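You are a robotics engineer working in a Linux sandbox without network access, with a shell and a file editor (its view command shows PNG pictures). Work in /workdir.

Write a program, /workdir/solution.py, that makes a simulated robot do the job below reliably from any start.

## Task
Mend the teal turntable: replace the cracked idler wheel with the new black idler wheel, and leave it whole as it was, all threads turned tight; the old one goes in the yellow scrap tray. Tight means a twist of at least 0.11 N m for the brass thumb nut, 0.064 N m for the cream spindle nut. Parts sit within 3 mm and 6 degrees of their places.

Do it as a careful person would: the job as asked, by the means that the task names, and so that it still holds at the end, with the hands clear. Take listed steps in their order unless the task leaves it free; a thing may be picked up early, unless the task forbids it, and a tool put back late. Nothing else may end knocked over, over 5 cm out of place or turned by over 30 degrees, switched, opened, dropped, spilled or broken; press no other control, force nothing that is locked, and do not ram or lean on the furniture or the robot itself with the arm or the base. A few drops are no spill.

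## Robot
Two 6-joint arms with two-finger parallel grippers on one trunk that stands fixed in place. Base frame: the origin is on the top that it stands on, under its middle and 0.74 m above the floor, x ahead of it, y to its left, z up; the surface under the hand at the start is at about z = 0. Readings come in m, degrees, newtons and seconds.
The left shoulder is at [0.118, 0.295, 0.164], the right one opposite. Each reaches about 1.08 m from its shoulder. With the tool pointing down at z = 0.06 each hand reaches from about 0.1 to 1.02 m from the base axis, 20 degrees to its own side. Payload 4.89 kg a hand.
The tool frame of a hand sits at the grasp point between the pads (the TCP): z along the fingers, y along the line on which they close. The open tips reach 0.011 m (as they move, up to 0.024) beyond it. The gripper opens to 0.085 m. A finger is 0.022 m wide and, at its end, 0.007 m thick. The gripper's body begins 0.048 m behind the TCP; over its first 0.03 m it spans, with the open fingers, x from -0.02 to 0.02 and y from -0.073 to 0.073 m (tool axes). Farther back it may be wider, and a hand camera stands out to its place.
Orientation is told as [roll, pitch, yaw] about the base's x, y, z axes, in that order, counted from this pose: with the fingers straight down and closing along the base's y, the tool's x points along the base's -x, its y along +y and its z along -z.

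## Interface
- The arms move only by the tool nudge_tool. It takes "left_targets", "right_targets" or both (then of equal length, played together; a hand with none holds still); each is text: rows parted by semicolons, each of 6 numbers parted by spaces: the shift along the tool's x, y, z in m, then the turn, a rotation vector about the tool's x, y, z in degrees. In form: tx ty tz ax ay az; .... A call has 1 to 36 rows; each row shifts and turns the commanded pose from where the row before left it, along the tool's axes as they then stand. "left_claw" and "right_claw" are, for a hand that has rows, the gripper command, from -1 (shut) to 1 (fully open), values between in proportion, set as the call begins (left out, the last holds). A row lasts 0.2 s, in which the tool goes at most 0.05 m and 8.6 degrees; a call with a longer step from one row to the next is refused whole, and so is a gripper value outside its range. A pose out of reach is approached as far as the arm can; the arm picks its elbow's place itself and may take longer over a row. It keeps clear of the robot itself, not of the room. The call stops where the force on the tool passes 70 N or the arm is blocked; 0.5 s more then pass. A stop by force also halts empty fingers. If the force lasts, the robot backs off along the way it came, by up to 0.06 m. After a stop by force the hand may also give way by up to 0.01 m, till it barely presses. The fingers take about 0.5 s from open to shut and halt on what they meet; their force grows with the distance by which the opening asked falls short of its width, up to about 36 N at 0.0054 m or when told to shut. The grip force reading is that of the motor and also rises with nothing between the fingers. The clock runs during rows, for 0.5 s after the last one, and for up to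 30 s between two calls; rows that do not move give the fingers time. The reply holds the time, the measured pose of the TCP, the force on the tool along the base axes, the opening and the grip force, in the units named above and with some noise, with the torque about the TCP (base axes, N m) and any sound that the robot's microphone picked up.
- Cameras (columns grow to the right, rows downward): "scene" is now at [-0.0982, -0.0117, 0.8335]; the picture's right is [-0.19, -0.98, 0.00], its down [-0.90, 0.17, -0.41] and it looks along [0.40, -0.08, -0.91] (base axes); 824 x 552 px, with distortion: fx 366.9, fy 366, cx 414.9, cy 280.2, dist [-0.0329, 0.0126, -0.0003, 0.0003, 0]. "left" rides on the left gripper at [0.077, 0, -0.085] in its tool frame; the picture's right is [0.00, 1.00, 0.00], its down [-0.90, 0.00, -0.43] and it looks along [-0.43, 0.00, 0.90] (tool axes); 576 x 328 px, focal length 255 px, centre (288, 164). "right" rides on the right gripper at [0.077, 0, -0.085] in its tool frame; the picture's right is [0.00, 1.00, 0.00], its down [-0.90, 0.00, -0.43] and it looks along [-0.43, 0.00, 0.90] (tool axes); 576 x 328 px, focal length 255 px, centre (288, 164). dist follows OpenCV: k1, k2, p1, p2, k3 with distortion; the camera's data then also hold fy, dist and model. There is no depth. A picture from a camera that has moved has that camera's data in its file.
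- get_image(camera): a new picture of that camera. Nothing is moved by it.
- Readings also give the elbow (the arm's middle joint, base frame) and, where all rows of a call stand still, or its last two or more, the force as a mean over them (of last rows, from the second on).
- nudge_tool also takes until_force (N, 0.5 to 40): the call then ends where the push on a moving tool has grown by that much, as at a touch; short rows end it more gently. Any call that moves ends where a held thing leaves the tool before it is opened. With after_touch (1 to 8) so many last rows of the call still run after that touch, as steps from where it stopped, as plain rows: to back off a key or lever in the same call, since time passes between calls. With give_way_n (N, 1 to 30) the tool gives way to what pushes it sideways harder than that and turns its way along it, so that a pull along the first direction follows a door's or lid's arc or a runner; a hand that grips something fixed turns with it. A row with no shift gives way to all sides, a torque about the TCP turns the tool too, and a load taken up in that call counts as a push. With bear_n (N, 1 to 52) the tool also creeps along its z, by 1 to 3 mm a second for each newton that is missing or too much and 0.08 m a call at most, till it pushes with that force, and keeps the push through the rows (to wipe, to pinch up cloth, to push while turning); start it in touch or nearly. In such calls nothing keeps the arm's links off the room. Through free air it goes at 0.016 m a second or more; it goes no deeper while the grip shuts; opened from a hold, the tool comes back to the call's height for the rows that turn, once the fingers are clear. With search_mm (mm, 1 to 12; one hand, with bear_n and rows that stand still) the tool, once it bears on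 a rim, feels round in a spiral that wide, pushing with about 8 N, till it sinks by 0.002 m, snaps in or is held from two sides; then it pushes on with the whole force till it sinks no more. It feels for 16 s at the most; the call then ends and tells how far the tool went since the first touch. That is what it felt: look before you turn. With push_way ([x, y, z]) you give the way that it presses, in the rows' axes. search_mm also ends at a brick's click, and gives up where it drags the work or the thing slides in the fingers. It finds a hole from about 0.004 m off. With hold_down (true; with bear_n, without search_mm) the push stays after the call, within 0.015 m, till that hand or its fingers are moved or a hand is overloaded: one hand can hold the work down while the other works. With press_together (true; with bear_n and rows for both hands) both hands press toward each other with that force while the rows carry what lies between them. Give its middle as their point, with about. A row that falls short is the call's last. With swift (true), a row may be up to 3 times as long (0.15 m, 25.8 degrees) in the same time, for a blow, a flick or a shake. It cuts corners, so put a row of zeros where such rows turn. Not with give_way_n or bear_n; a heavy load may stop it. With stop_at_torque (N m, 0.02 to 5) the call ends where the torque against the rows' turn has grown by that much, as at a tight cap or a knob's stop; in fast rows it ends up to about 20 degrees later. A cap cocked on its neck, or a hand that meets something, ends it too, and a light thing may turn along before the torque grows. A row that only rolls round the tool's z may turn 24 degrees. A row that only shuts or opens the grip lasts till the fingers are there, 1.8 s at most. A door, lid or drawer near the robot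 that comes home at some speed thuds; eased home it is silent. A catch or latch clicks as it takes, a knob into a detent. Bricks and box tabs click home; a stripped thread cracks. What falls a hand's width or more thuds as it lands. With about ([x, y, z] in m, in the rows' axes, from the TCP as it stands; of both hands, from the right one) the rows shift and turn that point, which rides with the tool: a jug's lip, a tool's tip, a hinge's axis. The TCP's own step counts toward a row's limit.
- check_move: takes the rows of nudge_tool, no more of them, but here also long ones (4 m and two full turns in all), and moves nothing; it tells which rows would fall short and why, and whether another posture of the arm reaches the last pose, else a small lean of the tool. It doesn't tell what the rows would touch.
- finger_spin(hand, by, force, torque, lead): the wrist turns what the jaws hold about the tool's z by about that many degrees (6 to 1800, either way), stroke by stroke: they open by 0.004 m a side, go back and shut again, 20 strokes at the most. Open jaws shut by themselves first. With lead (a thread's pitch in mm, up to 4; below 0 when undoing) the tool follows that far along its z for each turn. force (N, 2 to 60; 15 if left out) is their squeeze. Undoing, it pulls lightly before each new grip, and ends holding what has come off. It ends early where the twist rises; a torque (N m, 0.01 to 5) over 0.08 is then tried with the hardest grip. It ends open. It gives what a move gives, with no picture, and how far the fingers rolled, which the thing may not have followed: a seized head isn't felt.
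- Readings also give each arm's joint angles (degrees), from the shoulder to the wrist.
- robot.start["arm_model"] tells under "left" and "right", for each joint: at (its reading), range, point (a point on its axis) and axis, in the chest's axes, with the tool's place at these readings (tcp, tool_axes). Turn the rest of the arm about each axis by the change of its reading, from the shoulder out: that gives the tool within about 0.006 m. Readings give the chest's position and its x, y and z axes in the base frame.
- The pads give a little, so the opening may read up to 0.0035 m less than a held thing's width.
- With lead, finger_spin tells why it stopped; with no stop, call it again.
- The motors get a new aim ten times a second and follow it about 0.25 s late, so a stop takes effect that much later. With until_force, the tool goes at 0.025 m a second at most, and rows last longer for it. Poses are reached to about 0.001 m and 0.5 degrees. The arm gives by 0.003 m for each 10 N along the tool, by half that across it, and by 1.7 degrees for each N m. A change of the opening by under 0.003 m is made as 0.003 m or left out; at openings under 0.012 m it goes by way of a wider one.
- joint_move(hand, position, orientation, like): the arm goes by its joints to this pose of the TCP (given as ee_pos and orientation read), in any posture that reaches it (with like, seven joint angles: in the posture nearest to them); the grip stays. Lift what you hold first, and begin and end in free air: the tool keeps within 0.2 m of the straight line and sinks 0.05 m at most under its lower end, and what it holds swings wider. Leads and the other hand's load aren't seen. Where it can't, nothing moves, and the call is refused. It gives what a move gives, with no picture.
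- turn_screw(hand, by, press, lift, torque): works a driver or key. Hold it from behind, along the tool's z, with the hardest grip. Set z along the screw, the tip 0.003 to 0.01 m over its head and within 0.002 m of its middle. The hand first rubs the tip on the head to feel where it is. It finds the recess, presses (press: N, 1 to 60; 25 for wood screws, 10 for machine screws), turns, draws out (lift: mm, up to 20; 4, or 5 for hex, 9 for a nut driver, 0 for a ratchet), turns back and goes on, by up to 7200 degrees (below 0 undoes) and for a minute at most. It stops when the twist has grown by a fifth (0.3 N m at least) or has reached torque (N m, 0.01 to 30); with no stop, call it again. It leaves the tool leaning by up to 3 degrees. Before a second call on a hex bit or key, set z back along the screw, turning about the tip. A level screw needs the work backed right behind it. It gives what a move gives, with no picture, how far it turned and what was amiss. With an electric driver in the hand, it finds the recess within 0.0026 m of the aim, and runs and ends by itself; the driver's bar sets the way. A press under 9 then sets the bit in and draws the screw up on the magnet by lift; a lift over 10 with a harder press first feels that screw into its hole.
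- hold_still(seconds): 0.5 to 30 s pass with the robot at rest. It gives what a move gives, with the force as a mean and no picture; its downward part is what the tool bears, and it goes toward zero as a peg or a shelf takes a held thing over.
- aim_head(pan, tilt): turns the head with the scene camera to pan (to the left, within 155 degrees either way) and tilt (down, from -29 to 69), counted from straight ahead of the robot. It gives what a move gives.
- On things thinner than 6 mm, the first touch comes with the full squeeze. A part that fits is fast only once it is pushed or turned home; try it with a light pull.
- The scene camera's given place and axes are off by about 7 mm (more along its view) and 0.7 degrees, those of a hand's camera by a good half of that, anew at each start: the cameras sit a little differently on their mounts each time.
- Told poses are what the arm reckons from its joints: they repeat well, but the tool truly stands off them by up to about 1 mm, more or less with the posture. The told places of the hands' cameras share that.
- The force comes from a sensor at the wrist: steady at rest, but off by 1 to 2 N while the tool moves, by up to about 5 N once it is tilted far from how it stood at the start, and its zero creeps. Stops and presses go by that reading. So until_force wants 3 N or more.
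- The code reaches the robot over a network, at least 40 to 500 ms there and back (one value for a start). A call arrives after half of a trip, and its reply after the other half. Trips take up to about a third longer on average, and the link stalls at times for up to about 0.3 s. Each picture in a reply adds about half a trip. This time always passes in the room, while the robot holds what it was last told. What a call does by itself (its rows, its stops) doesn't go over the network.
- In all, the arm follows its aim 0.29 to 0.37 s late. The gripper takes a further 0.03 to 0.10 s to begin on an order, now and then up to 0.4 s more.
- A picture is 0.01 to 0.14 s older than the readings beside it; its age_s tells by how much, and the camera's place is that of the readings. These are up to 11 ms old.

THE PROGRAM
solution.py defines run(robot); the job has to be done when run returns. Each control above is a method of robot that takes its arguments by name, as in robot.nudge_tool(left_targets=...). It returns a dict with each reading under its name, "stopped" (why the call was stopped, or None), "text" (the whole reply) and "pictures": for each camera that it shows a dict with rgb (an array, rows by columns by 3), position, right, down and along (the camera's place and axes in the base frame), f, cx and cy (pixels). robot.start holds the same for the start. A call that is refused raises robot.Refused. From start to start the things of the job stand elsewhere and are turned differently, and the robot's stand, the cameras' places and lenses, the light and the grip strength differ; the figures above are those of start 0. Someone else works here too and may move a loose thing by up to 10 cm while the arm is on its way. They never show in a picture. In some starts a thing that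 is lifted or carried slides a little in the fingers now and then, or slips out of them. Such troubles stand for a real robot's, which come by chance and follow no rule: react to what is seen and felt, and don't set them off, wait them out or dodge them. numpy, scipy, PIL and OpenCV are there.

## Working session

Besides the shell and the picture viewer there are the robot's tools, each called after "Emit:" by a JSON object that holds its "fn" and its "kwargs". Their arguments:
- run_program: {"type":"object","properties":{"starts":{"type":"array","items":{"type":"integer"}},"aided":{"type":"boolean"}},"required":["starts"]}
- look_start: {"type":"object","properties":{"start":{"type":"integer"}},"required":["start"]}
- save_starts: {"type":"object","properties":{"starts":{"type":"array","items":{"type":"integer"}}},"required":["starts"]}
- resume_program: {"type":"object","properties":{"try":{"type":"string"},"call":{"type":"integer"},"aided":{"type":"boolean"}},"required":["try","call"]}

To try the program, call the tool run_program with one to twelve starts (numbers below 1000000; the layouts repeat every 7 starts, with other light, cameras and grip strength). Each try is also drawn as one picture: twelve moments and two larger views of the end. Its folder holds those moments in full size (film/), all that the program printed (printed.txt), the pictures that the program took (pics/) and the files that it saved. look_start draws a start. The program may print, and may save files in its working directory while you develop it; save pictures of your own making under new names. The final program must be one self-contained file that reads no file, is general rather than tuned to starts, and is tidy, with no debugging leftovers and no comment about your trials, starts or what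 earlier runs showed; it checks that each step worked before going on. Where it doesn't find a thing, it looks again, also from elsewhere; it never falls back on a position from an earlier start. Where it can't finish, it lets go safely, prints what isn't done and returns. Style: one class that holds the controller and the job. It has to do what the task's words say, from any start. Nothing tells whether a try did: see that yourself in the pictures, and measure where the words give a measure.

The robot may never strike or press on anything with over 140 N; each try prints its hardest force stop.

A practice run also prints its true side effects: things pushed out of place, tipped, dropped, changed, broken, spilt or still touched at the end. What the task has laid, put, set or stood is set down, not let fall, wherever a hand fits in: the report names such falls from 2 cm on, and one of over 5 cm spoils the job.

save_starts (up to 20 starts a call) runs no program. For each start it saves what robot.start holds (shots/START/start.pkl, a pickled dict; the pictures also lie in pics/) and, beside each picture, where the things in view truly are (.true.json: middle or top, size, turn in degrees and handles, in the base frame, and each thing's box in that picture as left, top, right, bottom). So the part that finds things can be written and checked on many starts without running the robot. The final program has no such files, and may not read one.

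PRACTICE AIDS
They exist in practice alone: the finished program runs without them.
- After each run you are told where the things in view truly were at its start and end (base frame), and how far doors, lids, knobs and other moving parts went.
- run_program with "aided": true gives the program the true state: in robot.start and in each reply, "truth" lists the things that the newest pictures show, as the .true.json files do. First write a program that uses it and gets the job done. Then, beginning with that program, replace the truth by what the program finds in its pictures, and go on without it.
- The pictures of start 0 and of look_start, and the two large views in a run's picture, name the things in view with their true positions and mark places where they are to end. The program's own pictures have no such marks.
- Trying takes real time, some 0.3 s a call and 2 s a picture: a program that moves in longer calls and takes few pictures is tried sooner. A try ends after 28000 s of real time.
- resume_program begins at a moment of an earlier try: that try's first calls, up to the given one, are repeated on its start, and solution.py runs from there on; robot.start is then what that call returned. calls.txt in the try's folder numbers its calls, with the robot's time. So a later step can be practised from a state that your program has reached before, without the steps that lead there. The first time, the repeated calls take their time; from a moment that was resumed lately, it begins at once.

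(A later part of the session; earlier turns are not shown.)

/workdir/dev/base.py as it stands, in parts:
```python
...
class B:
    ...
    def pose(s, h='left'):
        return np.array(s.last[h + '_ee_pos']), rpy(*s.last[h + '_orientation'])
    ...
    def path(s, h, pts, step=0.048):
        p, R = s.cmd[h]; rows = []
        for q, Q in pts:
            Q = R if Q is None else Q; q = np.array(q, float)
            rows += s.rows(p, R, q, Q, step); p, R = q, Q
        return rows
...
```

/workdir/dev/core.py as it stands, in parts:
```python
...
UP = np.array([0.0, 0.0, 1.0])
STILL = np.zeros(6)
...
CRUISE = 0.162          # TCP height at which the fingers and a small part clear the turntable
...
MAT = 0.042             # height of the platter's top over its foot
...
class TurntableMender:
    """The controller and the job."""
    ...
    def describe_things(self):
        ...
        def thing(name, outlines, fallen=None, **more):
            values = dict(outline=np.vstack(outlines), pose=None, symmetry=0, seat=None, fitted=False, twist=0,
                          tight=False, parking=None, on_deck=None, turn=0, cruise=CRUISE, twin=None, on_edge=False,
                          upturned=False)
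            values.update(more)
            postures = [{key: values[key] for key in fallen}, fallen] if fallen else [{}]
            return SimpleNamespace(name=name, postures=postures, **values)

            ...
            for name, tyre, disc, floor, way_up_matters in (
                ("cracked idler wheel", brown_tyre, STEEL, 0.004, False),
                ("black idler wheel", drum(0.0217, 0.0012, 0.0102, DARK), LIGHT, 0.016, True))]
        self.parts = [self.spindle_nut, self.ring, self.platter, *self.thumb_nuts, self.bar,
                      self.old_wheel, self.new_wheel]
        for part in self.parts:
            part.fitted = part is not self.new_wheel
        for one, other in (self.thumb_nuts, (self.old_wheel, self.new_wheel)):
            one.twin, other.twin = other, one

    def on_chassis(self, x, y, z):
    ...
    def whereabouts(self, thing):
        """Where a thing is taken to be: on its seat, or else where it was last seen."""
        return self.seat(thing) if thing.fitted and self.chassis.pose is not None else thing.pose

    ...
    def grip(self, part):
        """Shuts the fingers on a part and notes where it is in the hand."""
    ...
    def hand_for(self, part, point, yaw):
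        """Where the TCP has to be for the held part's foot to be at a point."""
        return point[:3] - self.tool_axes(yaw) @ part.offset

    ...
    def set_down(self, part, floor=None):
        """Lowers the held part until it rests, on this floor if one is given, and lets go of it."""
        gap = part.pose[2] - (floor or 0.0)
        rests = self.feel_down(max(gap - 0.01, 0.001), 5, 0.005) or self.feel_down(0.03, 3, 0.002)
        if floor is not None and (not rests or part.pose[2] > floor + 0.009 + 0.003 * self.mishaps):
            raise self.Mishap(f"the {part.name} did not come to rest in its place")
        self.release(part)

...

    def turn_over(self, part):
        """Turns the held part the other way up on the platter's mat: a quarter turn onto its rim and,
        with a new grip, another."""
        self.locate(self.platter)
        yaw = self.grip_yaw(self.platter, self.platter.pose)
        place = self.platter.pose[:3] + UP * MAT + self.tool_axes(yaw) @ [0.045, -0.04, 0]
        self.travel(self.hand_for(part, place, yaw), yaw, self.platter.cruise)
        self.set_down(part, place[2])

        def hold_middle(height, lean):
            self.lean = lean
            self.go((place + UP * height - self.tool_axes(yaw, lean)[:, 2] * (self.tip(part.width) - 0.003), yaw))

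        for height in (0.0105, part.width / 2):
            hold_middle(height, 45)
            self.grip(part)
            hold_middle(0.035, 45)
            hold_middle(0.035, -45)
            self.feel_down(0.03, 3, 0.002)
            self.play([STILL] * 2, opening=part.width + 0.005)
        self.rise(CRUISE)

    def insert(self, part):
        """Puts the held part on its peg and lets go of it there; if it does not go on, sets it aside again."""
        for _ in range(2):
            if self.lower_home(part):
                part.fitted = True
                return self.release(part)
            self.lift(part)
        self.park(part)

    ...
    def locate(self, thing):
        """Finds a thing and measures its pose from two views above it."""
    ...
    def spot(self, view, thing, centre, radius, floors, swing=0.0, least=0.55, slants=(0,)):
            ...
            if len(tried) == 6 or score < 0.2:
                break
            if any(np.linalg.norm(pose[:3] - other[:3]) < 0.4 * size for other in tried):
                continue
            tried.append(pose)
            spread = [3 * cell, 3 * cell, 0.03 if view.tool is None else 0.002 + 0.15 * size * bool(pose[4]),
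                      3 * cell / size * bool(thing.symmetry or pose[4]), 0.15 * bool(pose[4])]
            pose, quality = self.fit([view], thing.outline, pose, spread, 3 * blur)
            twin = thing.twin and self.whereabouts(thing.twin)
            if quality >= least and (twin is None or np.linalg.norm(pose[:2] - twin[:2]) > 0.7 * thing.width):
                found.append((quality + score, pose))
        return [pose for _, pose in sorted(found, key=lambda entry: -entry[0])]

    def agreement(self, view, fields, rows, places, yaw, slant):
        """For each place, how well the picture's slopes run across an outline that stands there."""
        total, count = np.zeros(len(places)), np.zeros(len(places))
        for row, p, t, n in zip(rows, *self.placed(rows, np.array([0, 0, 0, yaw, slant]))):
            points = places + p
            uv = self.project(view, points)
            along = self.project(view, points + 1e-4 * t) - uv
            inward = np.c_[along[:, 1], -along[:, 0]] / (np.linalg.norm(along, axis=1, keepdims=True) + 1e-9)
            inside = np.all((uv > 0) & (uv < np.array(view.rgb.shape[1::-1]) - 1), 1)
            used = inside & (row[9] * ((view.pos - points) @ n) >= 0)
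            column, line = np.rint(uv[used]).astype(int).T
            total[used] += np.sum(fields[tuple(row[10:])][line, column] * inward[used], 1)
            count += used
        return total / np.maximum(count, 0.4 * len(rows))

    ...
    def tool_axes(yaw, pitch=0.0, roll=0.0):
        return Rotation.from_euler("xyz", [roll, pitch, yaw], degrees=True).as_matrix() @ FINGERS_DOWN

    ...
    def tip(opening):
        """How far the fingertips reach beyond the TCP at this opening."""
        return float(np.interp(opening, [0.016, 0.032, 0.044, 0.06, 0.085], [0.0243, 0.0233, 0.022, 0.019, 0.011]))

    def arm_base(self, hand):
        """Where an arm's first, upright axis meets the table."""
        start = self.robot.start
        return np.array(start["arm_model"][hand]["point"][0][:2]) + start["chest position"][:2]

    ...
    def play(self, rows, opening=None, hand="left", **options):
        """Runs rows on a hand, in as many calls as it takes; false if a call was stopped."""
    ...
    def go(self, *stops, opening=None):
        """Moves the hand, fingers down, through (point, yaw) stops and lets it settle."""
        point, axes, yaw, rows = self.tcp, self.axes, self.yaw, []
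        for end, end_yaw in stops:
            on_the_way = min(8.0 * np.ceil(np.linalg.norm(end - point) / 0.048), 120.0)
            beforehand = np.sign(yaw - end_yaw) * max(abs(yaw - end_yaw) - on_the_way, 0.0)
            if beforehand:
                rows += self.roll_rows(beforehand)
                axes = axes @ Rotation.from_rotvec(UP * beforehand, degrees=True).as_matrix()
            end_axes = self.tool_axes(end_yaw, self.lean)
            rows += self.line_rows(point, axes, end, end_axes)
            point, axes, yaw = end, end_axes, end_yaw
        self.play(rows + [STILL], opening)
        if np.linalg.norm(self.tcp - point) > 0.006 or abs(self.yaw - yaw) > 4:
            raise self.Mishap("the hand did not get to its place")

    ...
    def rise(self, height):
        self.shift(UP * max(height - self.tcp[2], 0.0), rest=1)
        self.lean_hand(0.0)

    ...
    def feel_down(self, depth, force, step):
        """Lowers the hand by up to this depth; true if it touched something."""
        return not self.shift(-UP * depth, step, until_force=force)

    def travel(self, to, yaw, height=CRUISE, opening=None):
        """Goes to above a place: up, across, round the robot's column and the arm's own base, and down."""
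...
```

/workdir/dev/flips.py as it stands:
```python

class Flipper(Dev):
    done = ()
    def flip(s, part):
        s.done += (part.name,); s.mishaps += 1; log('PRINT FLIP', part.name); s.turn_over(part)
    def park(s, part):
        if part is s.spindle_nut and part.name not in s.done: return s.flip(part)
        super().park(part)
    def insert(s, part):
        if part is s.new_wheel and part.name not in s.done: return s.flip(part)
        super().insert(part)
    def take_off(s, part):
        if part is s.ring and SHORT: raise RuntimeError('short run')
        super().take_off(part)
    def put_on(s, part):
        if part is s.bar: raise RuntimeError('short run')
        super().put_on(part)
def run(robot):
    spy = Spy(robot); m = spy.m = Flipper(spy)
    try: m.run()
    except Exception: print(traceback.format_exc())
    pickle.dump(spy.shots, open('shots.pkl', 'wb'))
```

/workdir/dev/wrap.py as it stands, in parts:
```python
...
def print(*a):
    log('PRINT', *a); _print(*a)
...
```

```bash
cd /workdir/dev && python3 - <<'E'
s=open('core.py').read()
def rep(a,b):
    global s
    assert s.count(a)==1,(a,s.count(a)); s=s.replace(a,b)
def between(a,b,new):
    global s
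    i=s.index(a); j=s.index(b,i); s=s[:i]+new+s[j:]
between('''    def turn_over(self, part):''','''    def insert(self, part):''','''    def turn_over(self, part):
        """Turns the held part the other way up: a quarter turn onto its rim and, with a new grip, another.
        There is room for that at the platter's parking place, on the platter if it lies there."""
        place = self.platter.parking[:3]
        if not self.platter.fitted:
            self.locate(self.platter)
            place = self.platter.pose[:3] + UP * MAT
        out = place[:2] - self.arm_base("left")
        place, yaw = place + np.r_[out * 0.06 / np.linalg.norm(out), 0], np.degrees(np.arctan2(out[1], out[0])) + 90
        self.travel(self.hand_for(part, place, yaw), yaw)
        self.set_down(part, place[2])

        def swing(height, lean):
            self.lean = lean
            self.go((place + UP * height - self.tool_axes(yaw, lean)[:, 2] * (self.tip(part.width) - 0.003), yaw))

        for middle in (0.01, part.width / 2):
            swing(middle, -30)
            self.grip(part)
            swing(0.035, -30)
            swing(0.035, 60)
            self.feel_down(0.03, 3, 0.002)
            self.play([STILL] * 2, opening=part.width + 0.005)
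        self.rise(CRUISE)

''')
rep('''        if np.linalg.norm(self.tcp - point) > 0.006 or abs(self.yaw - yaw) > 4:
''','''        if np.linalg.norm(self.tcp - point) > 0.006 or np.linalg.norm(self.axes - axes) > 0.1:
''')
rep("cruise=CRUISE, twin=None, on_edge=False,\n                          upturned=False)","cruise=CRUISE, lookalikes=[],\n                          on_edge=False, upturned=False)")
rep('''            one.twin, other.twin = other, one
''','''            one.lookalikes, other.lookalikes = [other], [one]
        self.spindle_nut.lookalikes = [self.old_wheel, self.new_wheel]
''')
rep('''            twin = thing.twin and self.whereabouts(thing.twin)
            if quality >= least and (twin is None or np.linalg.norm(pose[:2] - twin[:2]) > 0.7 * thing.width):
''','''            if quality >= least and not self.is_lookalike(thing, pose):
''')
rep('''    def agreement(self''','''    def is_lookalike(self, thing, pose):
        """Whether a pose is that of another part which may be taken for this one."""
        offs = [pose - place for place in map(self.whereabouts, thing.lookalikes) if place is not None]
        return any(np.linalg.norm(off[:2]) < 0.7 * thing.width and abs(off[2]) < 0.036 for off in offs)

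    def agreement(self''')
open('core.py','w').write(s)
print(max(map(len,s.split('\n'))), 'twin' in s)
import sys; sys.path.insert(0,'.')
from core import *
print([round(float(np.linalg.norm(TurntableMender.tool_axes(0)-TurntableMender.tool_axes(a))),3) for a in (2,4,5)])
E
sed -i 's/^class Flipper(Dev):/TRIES = 7\nclass Flipper(Dev):/' flips.py
(cat core.py wrap.py flips.py; echo; echo "SHORT=True") > ../solution.py && python3 -m py_compile ../solution.py && echo ok
```

```text
120 False
[0.049, 0.099, 0.123]
ok
```

Emit:
{"fn": "run_program", "kwargs": {"starts": [56,59], "aided": true}}

```text
start 56: the program ran to its end; ended at 264 s after 126 calls; force stops 0; side effects: none; picture: runs/027_start56/film.png
truly, at the start (base frame, m): teal turntable middle [0.209, 0.067, 0.062], turned -97.0 degrees; black idler wheel middle [0.037, -0.232, 0.024], turned -101.0 degrees; turntable platter middle [0.213, 0.105, 0.081], turned -97.0 degrees; red centre ring middle [0.213, 0.105, 0.101], turned -97.0 degrees; cream spindle nut middle [0.213, 0.105, 0.119], turned -97.0 degrees; yellow scrap tray top [0.23, -0.192, 0.004], turned -113.0 degrees; turntable leaflet middle [0.457, 0.027, 0.133], turned -88.0 degrees; orange flannel middle [0.596, 0.442, 0.007], its own corners [[0.685, 0.589, 0.001], [0.535, 0.593, 0.001], [0.523, 0.293, 0.001], [0.622, 0.293, 0.021]], 40% lying open
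truly, at the end (base frame, m): teal turntable middle [0.209, 0.067, 0.062], turned -97.0 degrees; black idler wheel middle [0.037, -0.232, 0.024], turned -101.0 degrees; turntable platter middle [0.213, 0.105, 0.081], turned -97.0 degrees; red centre ring middle [0.213, 0.105, 0.101], turned -97.0 degrees; cream spindle nut middle [0.366, 0.396, 0.009], turned -170.0 degrees; yellow scrap tray top [0.23, -0.192, 0.004], turned -113.0 degrees; orange flannel middle [0.596, 0.442, 0.007], its own corners [[0.685, 0.589, 0.001], [0.535, 0.593, 0.001], [0.523, 0.293, 0.001], [0.622, 0.293, 0.021]], 40% lying open; turntable leaflet middle [0.457, 0.027, 0.133], turned -88.0 degrees
Stopped: short run. Not done: take off the red centre ring; take off the platter; take off the first brass thumb nut; take off the second brass thumb nut; take off the blue keeper bar; put the cracked wheel in the scrap tray; fit the new wheel; fit the blue keeper bar; screw on the first brass thumb nut; screw on the second brass thumb nut; fit the platter; fit the red centre ring; screw on the cream spindle nut.

start 59: the program ran to its end; ended at 281 s after 129 calls; force stops 0; side effects: none; picture: runs/027_start59/film.png
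truly, at the start (base frame, m): teal turntable middle [0.184, 0.075, 0.062], turned -94.0 degrees; black idler wheel middle [0.064, -0.219, 0.024], turned -93.0 degrees; turntable platter middle [0.187, 0.113, 0.081], turned -94.0 degrees; red centre ring middle [0.187, 0.113, 0.101], turned -94.0 degrees; cream spindle nut middle [0.187, 0.113, 0.119], turned -94.0 degrees; yellow scrap tray top [0.256, -0.213, 0.004], turned -98.0 degrees; turntable leaflet middle [0.451, 0.059, 0.133], turned -83.0 degrees; orange flannel middle [0.596, 0.442, 0.007], its own corners [[0.685, 0.589, 0.001], [0.535, 0.593, 0.001], [0.523, 0.293, 0.001], [0.622, 0.293, 0.021]], 40% lying open
truly, at the end (base frame, m): teal turntable middle [0.184, 0.075, 0.062], turned -94.0 degrees; black idler wheel middle [0.064, -0.219, 0.024], turned -93.0 degrees; turntable platter middle [0.187, 0.113, 0.081], turned -94.0 degrees; red centre ring middle [0.187, 0.113, 0.101], turned -94.0 degrees; cream spindle nut middle [0.366, 0.396, 0.009], turned -145.0 degrees; yellow scrap tray top [0.256, -0.213, 0.004], turned -98.0 degrees; orange flannel middle [0.596, 0.442, 0.007], its own corners [[0.685, 0.589, 0.001], [0.535, 0.593, 0.001], [0.523, 0.293, 0.001], [0.622, 0.293, 0.021]], 40% lying open; turntable leaflet middle [0.451, 0.059, 0.133], turned -83.0 degrees
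Stopped: short run. Not done: take off the red centre ring; take off the platter; take off the first brass thumb nut; take off the second brass thumb nut; take off the blue keeper bar; put the cracked wheel in the scrap tray; fit the new wheel; fit the blue keeper bar; screw on the first brass thumb nut; screw on the second brass thumb nut; fit the platter; fit the red centre ring; screw on the cream spindle nut.
```

```bash
cd /workdir && awk '/PRINT FLIP cream/{f=1} f' runs/027_start59/log.txt | grep "swing\|LOCATED\|^[0-9]* t[0-9]* turn_over\|grip<turn" | cut -c1-150 | head -32; cd dev && (cat core.py wrap.py flips.py; echo; echo "SHORT=False") > ../solution.py
```

```text
58 t136 swing<turn_over<flip [404.9 543.0 27.4] -0.1 -30.1 111.3 j90 F 0.4 1.5 -0.6 T 0.14 o40.3 0
59 t137 grip<turn_over<flip [404.7 543.0 27.5] -0.1 -30.0 111.3 j90 F 0.2 1.5 -0.4 T 0.13 o31.9 32
60 t138 swing<turn_over<flip [404.5 541.9 52.5] 0.0 -30.0 111.2 j90 F 0.7 1.6 -1.6 T 0.15 o31.9 32
61 t142 swing<turn_over<flip [394.9 568.5 45.4] -0.4 60.0 110.6 j22 F 1.4 -1.5 0.5 T -0.15 o31.9 32
62 t145 turn_over<flip<park [394.7 568.5 25.9] -0.4 60.0 110.5 j22 F 1.1 -1.8 1.7 T -0.06 o31.9 32 stopped in row 12 (left hand): the force on the too
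63 t146 turn_over<flip<park [394.7 568.5 25.8] -0.4 60.0 110.5 j22 F 1.1 -1.7 1.0 T -0.06 o36.3 0
64 t150 swing<turn_over<flip [405.0 542.4 34.2] 0.1 -30.2 111.2 j90 F 0.4 1.7 -0.9 T 0.13 o36.3 0
65 t151 grip<turn_over<flip [404.9 542.5 34.1] 0.1 -30.2 111.2 j90 F 0.5 1.8 -0.7 T 0.16 o31.3 32
66 t152 swing<turn_over<flip [404.5 542.1 52.2] 0.1 -30.2 111.2 j90 F 0.4 1.7 -1.2 T 0.15 o31.3 32
67 t156 swing<turn_over<flip [394.7 568.6 44.6] -0.1 60.2 110.7 j22 F 1.7 -1.9 -0.5 T -0.15 o31.3 32
68 t159 turn_over<flip<park [394.8 568.2 21.2] 0.0 60.1 110.8 j22 F 1.1 -1.3 0.6 T -0.09 o31.3 32 stopped in row 14 (left hand): the force on the tool
69 t160 turn_over<flip<park [394.8 568.2 21.1] -0.1 60.1 110.8 j22 F 1.1 -1.3 -0.1 T -0.11 o37.6 0
     LOCATED cream spindle nut [399.5 551.4 0.0]     [([0.4, 0.551], [0.0, 0.018], 180)]
91 t206 swing<turn_over<park [404.9 542.6 27.2] -0.4 -30.1 111.4 j90 F 0.3 1.7 -0.6 T 0.13 o41.2 0
92 t208 grip<turn_over<park [404.8 542.6 27.3] -0.4 -30.0 111.4 j90 F 0.5 2.0 -0.2 T 0.13 o31.5 32
93 t209 swing<turn_over<park [404.2 542.5 52.9] 0.2 -30.3 111.2 j90 F 0.2 2.3 -1.2 T 0.12 o31.5 32
94 t212 swing<turn_over<park [394.4 568.2 44.6] 0.2 60.3 111.1 j22 F 1.4 -1.4 0.5 T -0.15 o31.5 32
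95 t215 turn_over<park<park [394.5 568.1 26.9] 0.2 60.2 111.1 j23 F 1.4 -1.1 1.3 T -0.13 o31.5 32 stopped in row 12 (left hand): the force on the tool
96 t217 turn_over<park<park [394.5 568.1 26.8] 0.2 60.2 111.1 j23 F 1.1 -0.9 0.8 T -0.14 o37.6 0
97 t220 swing<turn_over<park [404.2 542.4 33.8] 0.1 -30.0 111.2 j90 F -0.1 2.0 -0.6 T 0.09 o37.6 0
98 t222 grip<turn_over<park [404.1 542.5 33.8] 0.1 -29.9 111.2 j90 F -0.1 1.9 -0.3 T 0.11 o31.5 32
99 t223 swing<turn_over<park [404.7 542.1 52.2] 0.1 -29.9 111.2 j90 F 0.5 1.8 -1.8 T 0.13 o31.5 32
100 t226 swing<turn_over<park [394.8 568.9 45.4] -0.4 59.8 110.6 j23 F 1.5 -2.2 -0.1 T -0.12 o31.5 32
101 t230 turn_over<park<park [394.6 568.2 21.2] -0.3 59.8 110.7 j23 F 1.3 -1.5 1.6 T -0.1 o31.5 32 stopped in row 15 (left hand): the force on the too
102 t231 turn_over<park<park [394.6 568.2 21.2] -0.3 59.8 110.7 j23 F 1.3 -1.4 0.8 T -0.14 o37.2 0
     LOCATED cream spindle nut [400.9 551.8 0.0]     [([0.401, 0.552], [0.0, 0.018], 0)]
     LOCATED cream spindle nut [365.6 396.2 0.0]     [([0.366, 0.396], [0.0, 0.018], 0)]
```

Emit:
{"fn": "run_program", "kwargs": {"starts": [57,58,60,61,62], "aided": true}}

```text
start 57: the program ran to its end; ended at 803 s after 417 calls; force stops 0; side effects: none; picture: runs/028_start57/film.png
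truly, at the start (base frame, m): teal turntable middle [0.194, 0.004, 0.062], turned -91.0 degrees; black idler wheel middle [0.082, -0.247, 0.024], turned -84.0 degrees; turntable platter middle [0.195, 0.042, 0.081], turned -91.0 degrees; red centre ring middle [0.195, 0.042, 0.101], turned -91.0 degrees; cream spindle nut middle [0.195, 0.042, 0.119], turned -91.0 degrees; yellow scrap tray top [0.238, -0.29, 0.004], turned -93.0 degrees; turntable leaflet middle [0.434, 0.023, 0.133], turned -93.0 degrees; red bead middle [0.51, -0.4, 0.014], turned -8.0 degrees
truly, at the end (base frame, m): teal turntable middle [0.194, 0.004, 0.062], turned -91.0 degrees; black idler wheel middle [0.128, 0.044, 0.06], turned -65.0 degrees; blue keeper bar middle [0.27, 0.083, 0.049], turned -92.0 degrees; turntable platter middle [0.344, 0.53, 0.029], turned -89.0 degrees; brass thumb nut middle [0.267, 0.005, 0.052], turned -143.0 degrees; brass thumb nut middle [0.26, -0.034, 0.052], turned -137.0 degrees; cracked idler wheel middle [0.239, -0.288, 0.012], turned -135.0 degrees; yellow scrap tray top [0.238, -0.29, 0.004], turned -93.0 degrees; turntable leaflet middle [0.434, 0.023, 0.133], turned -93.0 degrees; spare part board middle [0.082, -0.247, 0.013], turned -84.0 degrees
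Stopped: short run. Not done: fit the blue keeper bar; screw on the first brass thumb nut; screw on the second brass thumb nut; fit the platter; fit the red centre ring; screw on the cream spindle nut.

start 58: the program ran to its end; ended at 803 s after 408 calls; force stops 0; side effects: none; picture: runs/028_start58/film.png
truly, at the start (base frame, m): teal turntable middle [0.2, 0.015, 0.062], turned -94.0 degrees; black idler wheel middle [0.074, -0.262, 0.024], turned -102.0 degrees; turntable platter middle [0.203, 0.052, 0.081], turned -94.0 degrees; red centre ring middle [0.203, 0.052, 0.101], turned -94.0 degrees; cream spindle nut middle [0.203, 0.052, 0.119], turned -94.0 degrees; yellow scrap tray top [0.245, -0.25, 0.004], turned -121.0 degrees; red bead middle [0.51, -0.4, 0.014], turned -8.0 degrees; orange flannel middle [0.596, 0.442, 0.007], its own corners [[0.685, 0.589, 0.001], [0.535, 0.593, 0.001], [0.523, 0.293, 0.001], [0.622, 0.293, 0.021]], 40% lying open; turntable leaflet middle [0.447, 0.028, 0.133], turned -87.0 degrees; yellow scrap tray middle [0.245, -0.25, 0.013], turned -121.0 degrees
truly, at the end (base frame, m): teal turntable middle [0.2, 0.015, 0.062], turned -94.0 degrees; black idler wheel middle [0.136, 0.057, 0.06], turned -53.0 degrees; blue keeper bar middle [0.279, 0.091, 0.049], turned -94.0 degrees; turntable platter middle [0.347, 0.53, 0.029], turned -90.0 degrees; brass thumb nut middle [0.272, 0.014, 0.052], turned -150.0 degrees; brass thumb nut middle [0.265, -0.026, 0.052], turned -147.0 degrees; cracked idler wheel middle [0.246, -0.25, 0.012], turned -135.0 degrees; yellow scrap tray top [0.245, -0.25, 0.004], turned -121.0 degrees; turntable leaflet middle [0.447, 0.028, 0.133], turned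 -87.0 degrees; yellow scrap tray middle [0.245, -0.25, 0.013], turned -121.0 degrees; spare part board middle [0.074, -0.262, 0.013], turned -102.0 degrees
Stopped: short run. Not done: fit the blue keeper bar; screw on the first brass thumb nut; screw on the second brass thumb nut; fit the platter; fit the red centre ring; screw on the cream spindle nut.

start 60: the program ran to its end; ended at 1006 s after 428 calls; force stops 0; side effects: none; picture: runs/028_start60/film.png
truly, at the start (base frame, m): teal turntable middle [0.196, 0.037, 0.062], turned -96.0 degrees; black idler wheel middle [0.029, -0.266, 0.024], turned -70.0 degrees; turntable platter middle [0.2, 0.075, 0.081], turned -96.0 degrees; red centre ring middle [0.2, 0.075, 0.101], turned -96.0 degrees; cream spindle nut middle [0.2, 0.075, 0.119], turned -96.0 degrees; yellow scrap tray top [0.255, -0.22, 0.004], turned -88.0 degrees; orange flannel middle [0.596, 0.442, 0.007], its own corners [[0.685, 0.589, 0.001], [0.535, 0.593, 0.001], [0.523, 0.293, 0.001], [0.622, 0.293, 0.021]], 40% lying open; turntable leaflet middle [0.444, 0.014, 0.133], turned -90.0 degrees; red bead middle [0.51, -0.4, 0.014], turned -8.0 degrees
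truly, at the end (base frame, m): teal turntable middle [0.196, 0.037, 0.062], turned -96.0 degrees; black idler wheel middle [0.133, 0.081, 0.06], turned -113.0 degrees; blue keeper bar middle [0.275, 0.112, 0.049], turned -95.0 degrees; turntable platter middle [0.352, 0.524, 0.029], turned -90.0 degrees; brass thumb nut middle [0.269, 0.035, 0.052], turned -159.0 degrees; brass thumb nut middle [0.259, -0.004, 0.052], turned -152.0 degrees; cracked idler wheel middle [0.255, -0.22, 0.012], turned -135.0 degrees; yellow scrap tray top [0.255, -0.22, 0.004], turned -88.0 degrees; turntable leaflet middle [0.444, 0.014, 0.133], turned -90.0 degrees; yellow scrap tray middle [0.255, -0.22, 0.013], turned -88.0 degrees
Stopped: short run. Not done: fit the blue keeper bar; screw on the first brass thumb nut; screw on the second brass thumb nut; fit the platter; fit the red centre ring; screw on the cream spindle nut.

start 61: the program ran to its end; ended at 894 s after 423 calls; force stops 0; side effects: none; picture: runs/028_start61/film.png
truly, at the start (base frame, m): teal turntable middle [0.199, 0.056, 0.062], turned -93.0 degrees; black idler wheel middle [0.038, -0.204, 0.024], turned -89.0 degrees; turntable platter middle [0.201, 0.094, 0.081], turned -93.0 degrees; red centre ring middle [0.201, 0.094, 0.101], turned -93.0 degrees; cream spindle nut middle [0.201, 0.094, 0.119], turned -93.0 degrees; yellow scrap tray top [0.256, -0.282, 0.004], turned -106.0 degrees; turntable leaflet middle [0.45, 0.005, 0.133], turned -91.0 degrees; orange flannel middle [0.596, 0.442, 0.007], its own corners [[0.685, 0.589, 0.001], [0.535, 0.593, 0.001], [0.523, 0.293, 0.001], [0.622, 0.293, 0.021]], 40% lying open; red bead middle [0.51, -0.4, 0.014], turned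 -8.0 degrees; yellow scrap tray middle [0.256, -0.282, 0.013], turned -106.0 degrees
truly, at the end (base frame, m): teal turntable middle [0.199, 0.056, 0.062], turned -93.0 degrees; black idler wheel middle [0.134, 0.099, 0.06], turned -142.0 degrees; blue keeper bar middle [0.276, 0.135, 0.049], turned -93.0 degrees; brass thumb nut middle [0.273, 0.058, 0.052], turned -154.0 degrees; brass thumb nut middle [0.264, 0.019, 0.052], turned -148.0 degrees; cracked idler wheel middle [0.256, -0.281, 0.012], turned -135.0 degrees; yellow scrap tray top [0.256, -0.282, 0.004], turned -106.0 degrees; turntable leaflet middle [0.45, 0.005, 0.133], turned -91.0 degrees; spare part board middle [0.038, -0.204, 0.013], turned -89.0 degrees
Stopped: short run. Not done: fit the blue keeper bar; screw on the first brass thumb nut; screw on the second brass thumb nut; fit the platter; fit the red centre ring; screw on the cream spindle nut.

start 62: the program ran to its end; ended at 922 s after 425 calls; force stops 0; side effects: none; picture: runs/028_start62/film.png
truly, at the start (base frame, m): teal turntable middle [0.203, 0.062, 0.062], turned -95.0 degrees; black idler wheel middle [0.067, -0.214, 0.024], turned -94.0 degrees; turntable platter middle [0.206, 0.1, 0.081], turned -95.0 degrees; red centre ring middle [0.206, 0.1, 0.101], turned -95.0 degrees; cream spindle nut middle [0.206, 0.1, 0.119], turned -95.0 degrees; yellow scrap tray top [0.25, -0.288, 0.004], turned -78.0 degrees; orange flannel middle [0.596, 0.442, 0.007], its own corners [[0.685, 0.589, 0.001], [0.535, 0.593, 0.001], [0.523, 0.293, 0.001], [0.622, 0.293, 0.021]], 40% lying open; turntable leaflet middle [0.454, 0.035, 0.133], turned -95.0 degrees; red bead middle [0.51, -0.4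, 0.014], turned -8.0 degrees
truly, at the end (base frame, m): teal turntable middle [0.203, 0.063, 0.062], turned -95.0 degrees; black idler wheel middle [0.139, 0.106, 0.06], turned -155.0 degrees; blue keeper bar middle [0.282, 0.14, 0.049], turned -94.0 degrees; brass thumb nut middle [0.275, 0.064, 0.052], turned -158.0 degrees; brass thumb nut middle [0.266, 0.025, 0.052], turned -152.0 degrees; cracked idler wheel middle [0.251, -0.288, 0.012], turned -135.0 degrees; yellow scrap tray top [0.25, -0.288, 0.004], turned -78.0 degrees; turntable leaflet middle [0.454, 0.035, 0.133], turned -95.0 degrees; spare part board middle [0.067, -0.214, 0.013], turned -94.0 degrees
Trying again: the platter slipped out of the fingers.
Stopped: short run. Not done: fit the blue keeper bar; screw on the first brass thumb nut; screw on the second brass thumb nut; fit the platter; fit the red centre ring; screw on the cream spindle nut.
```

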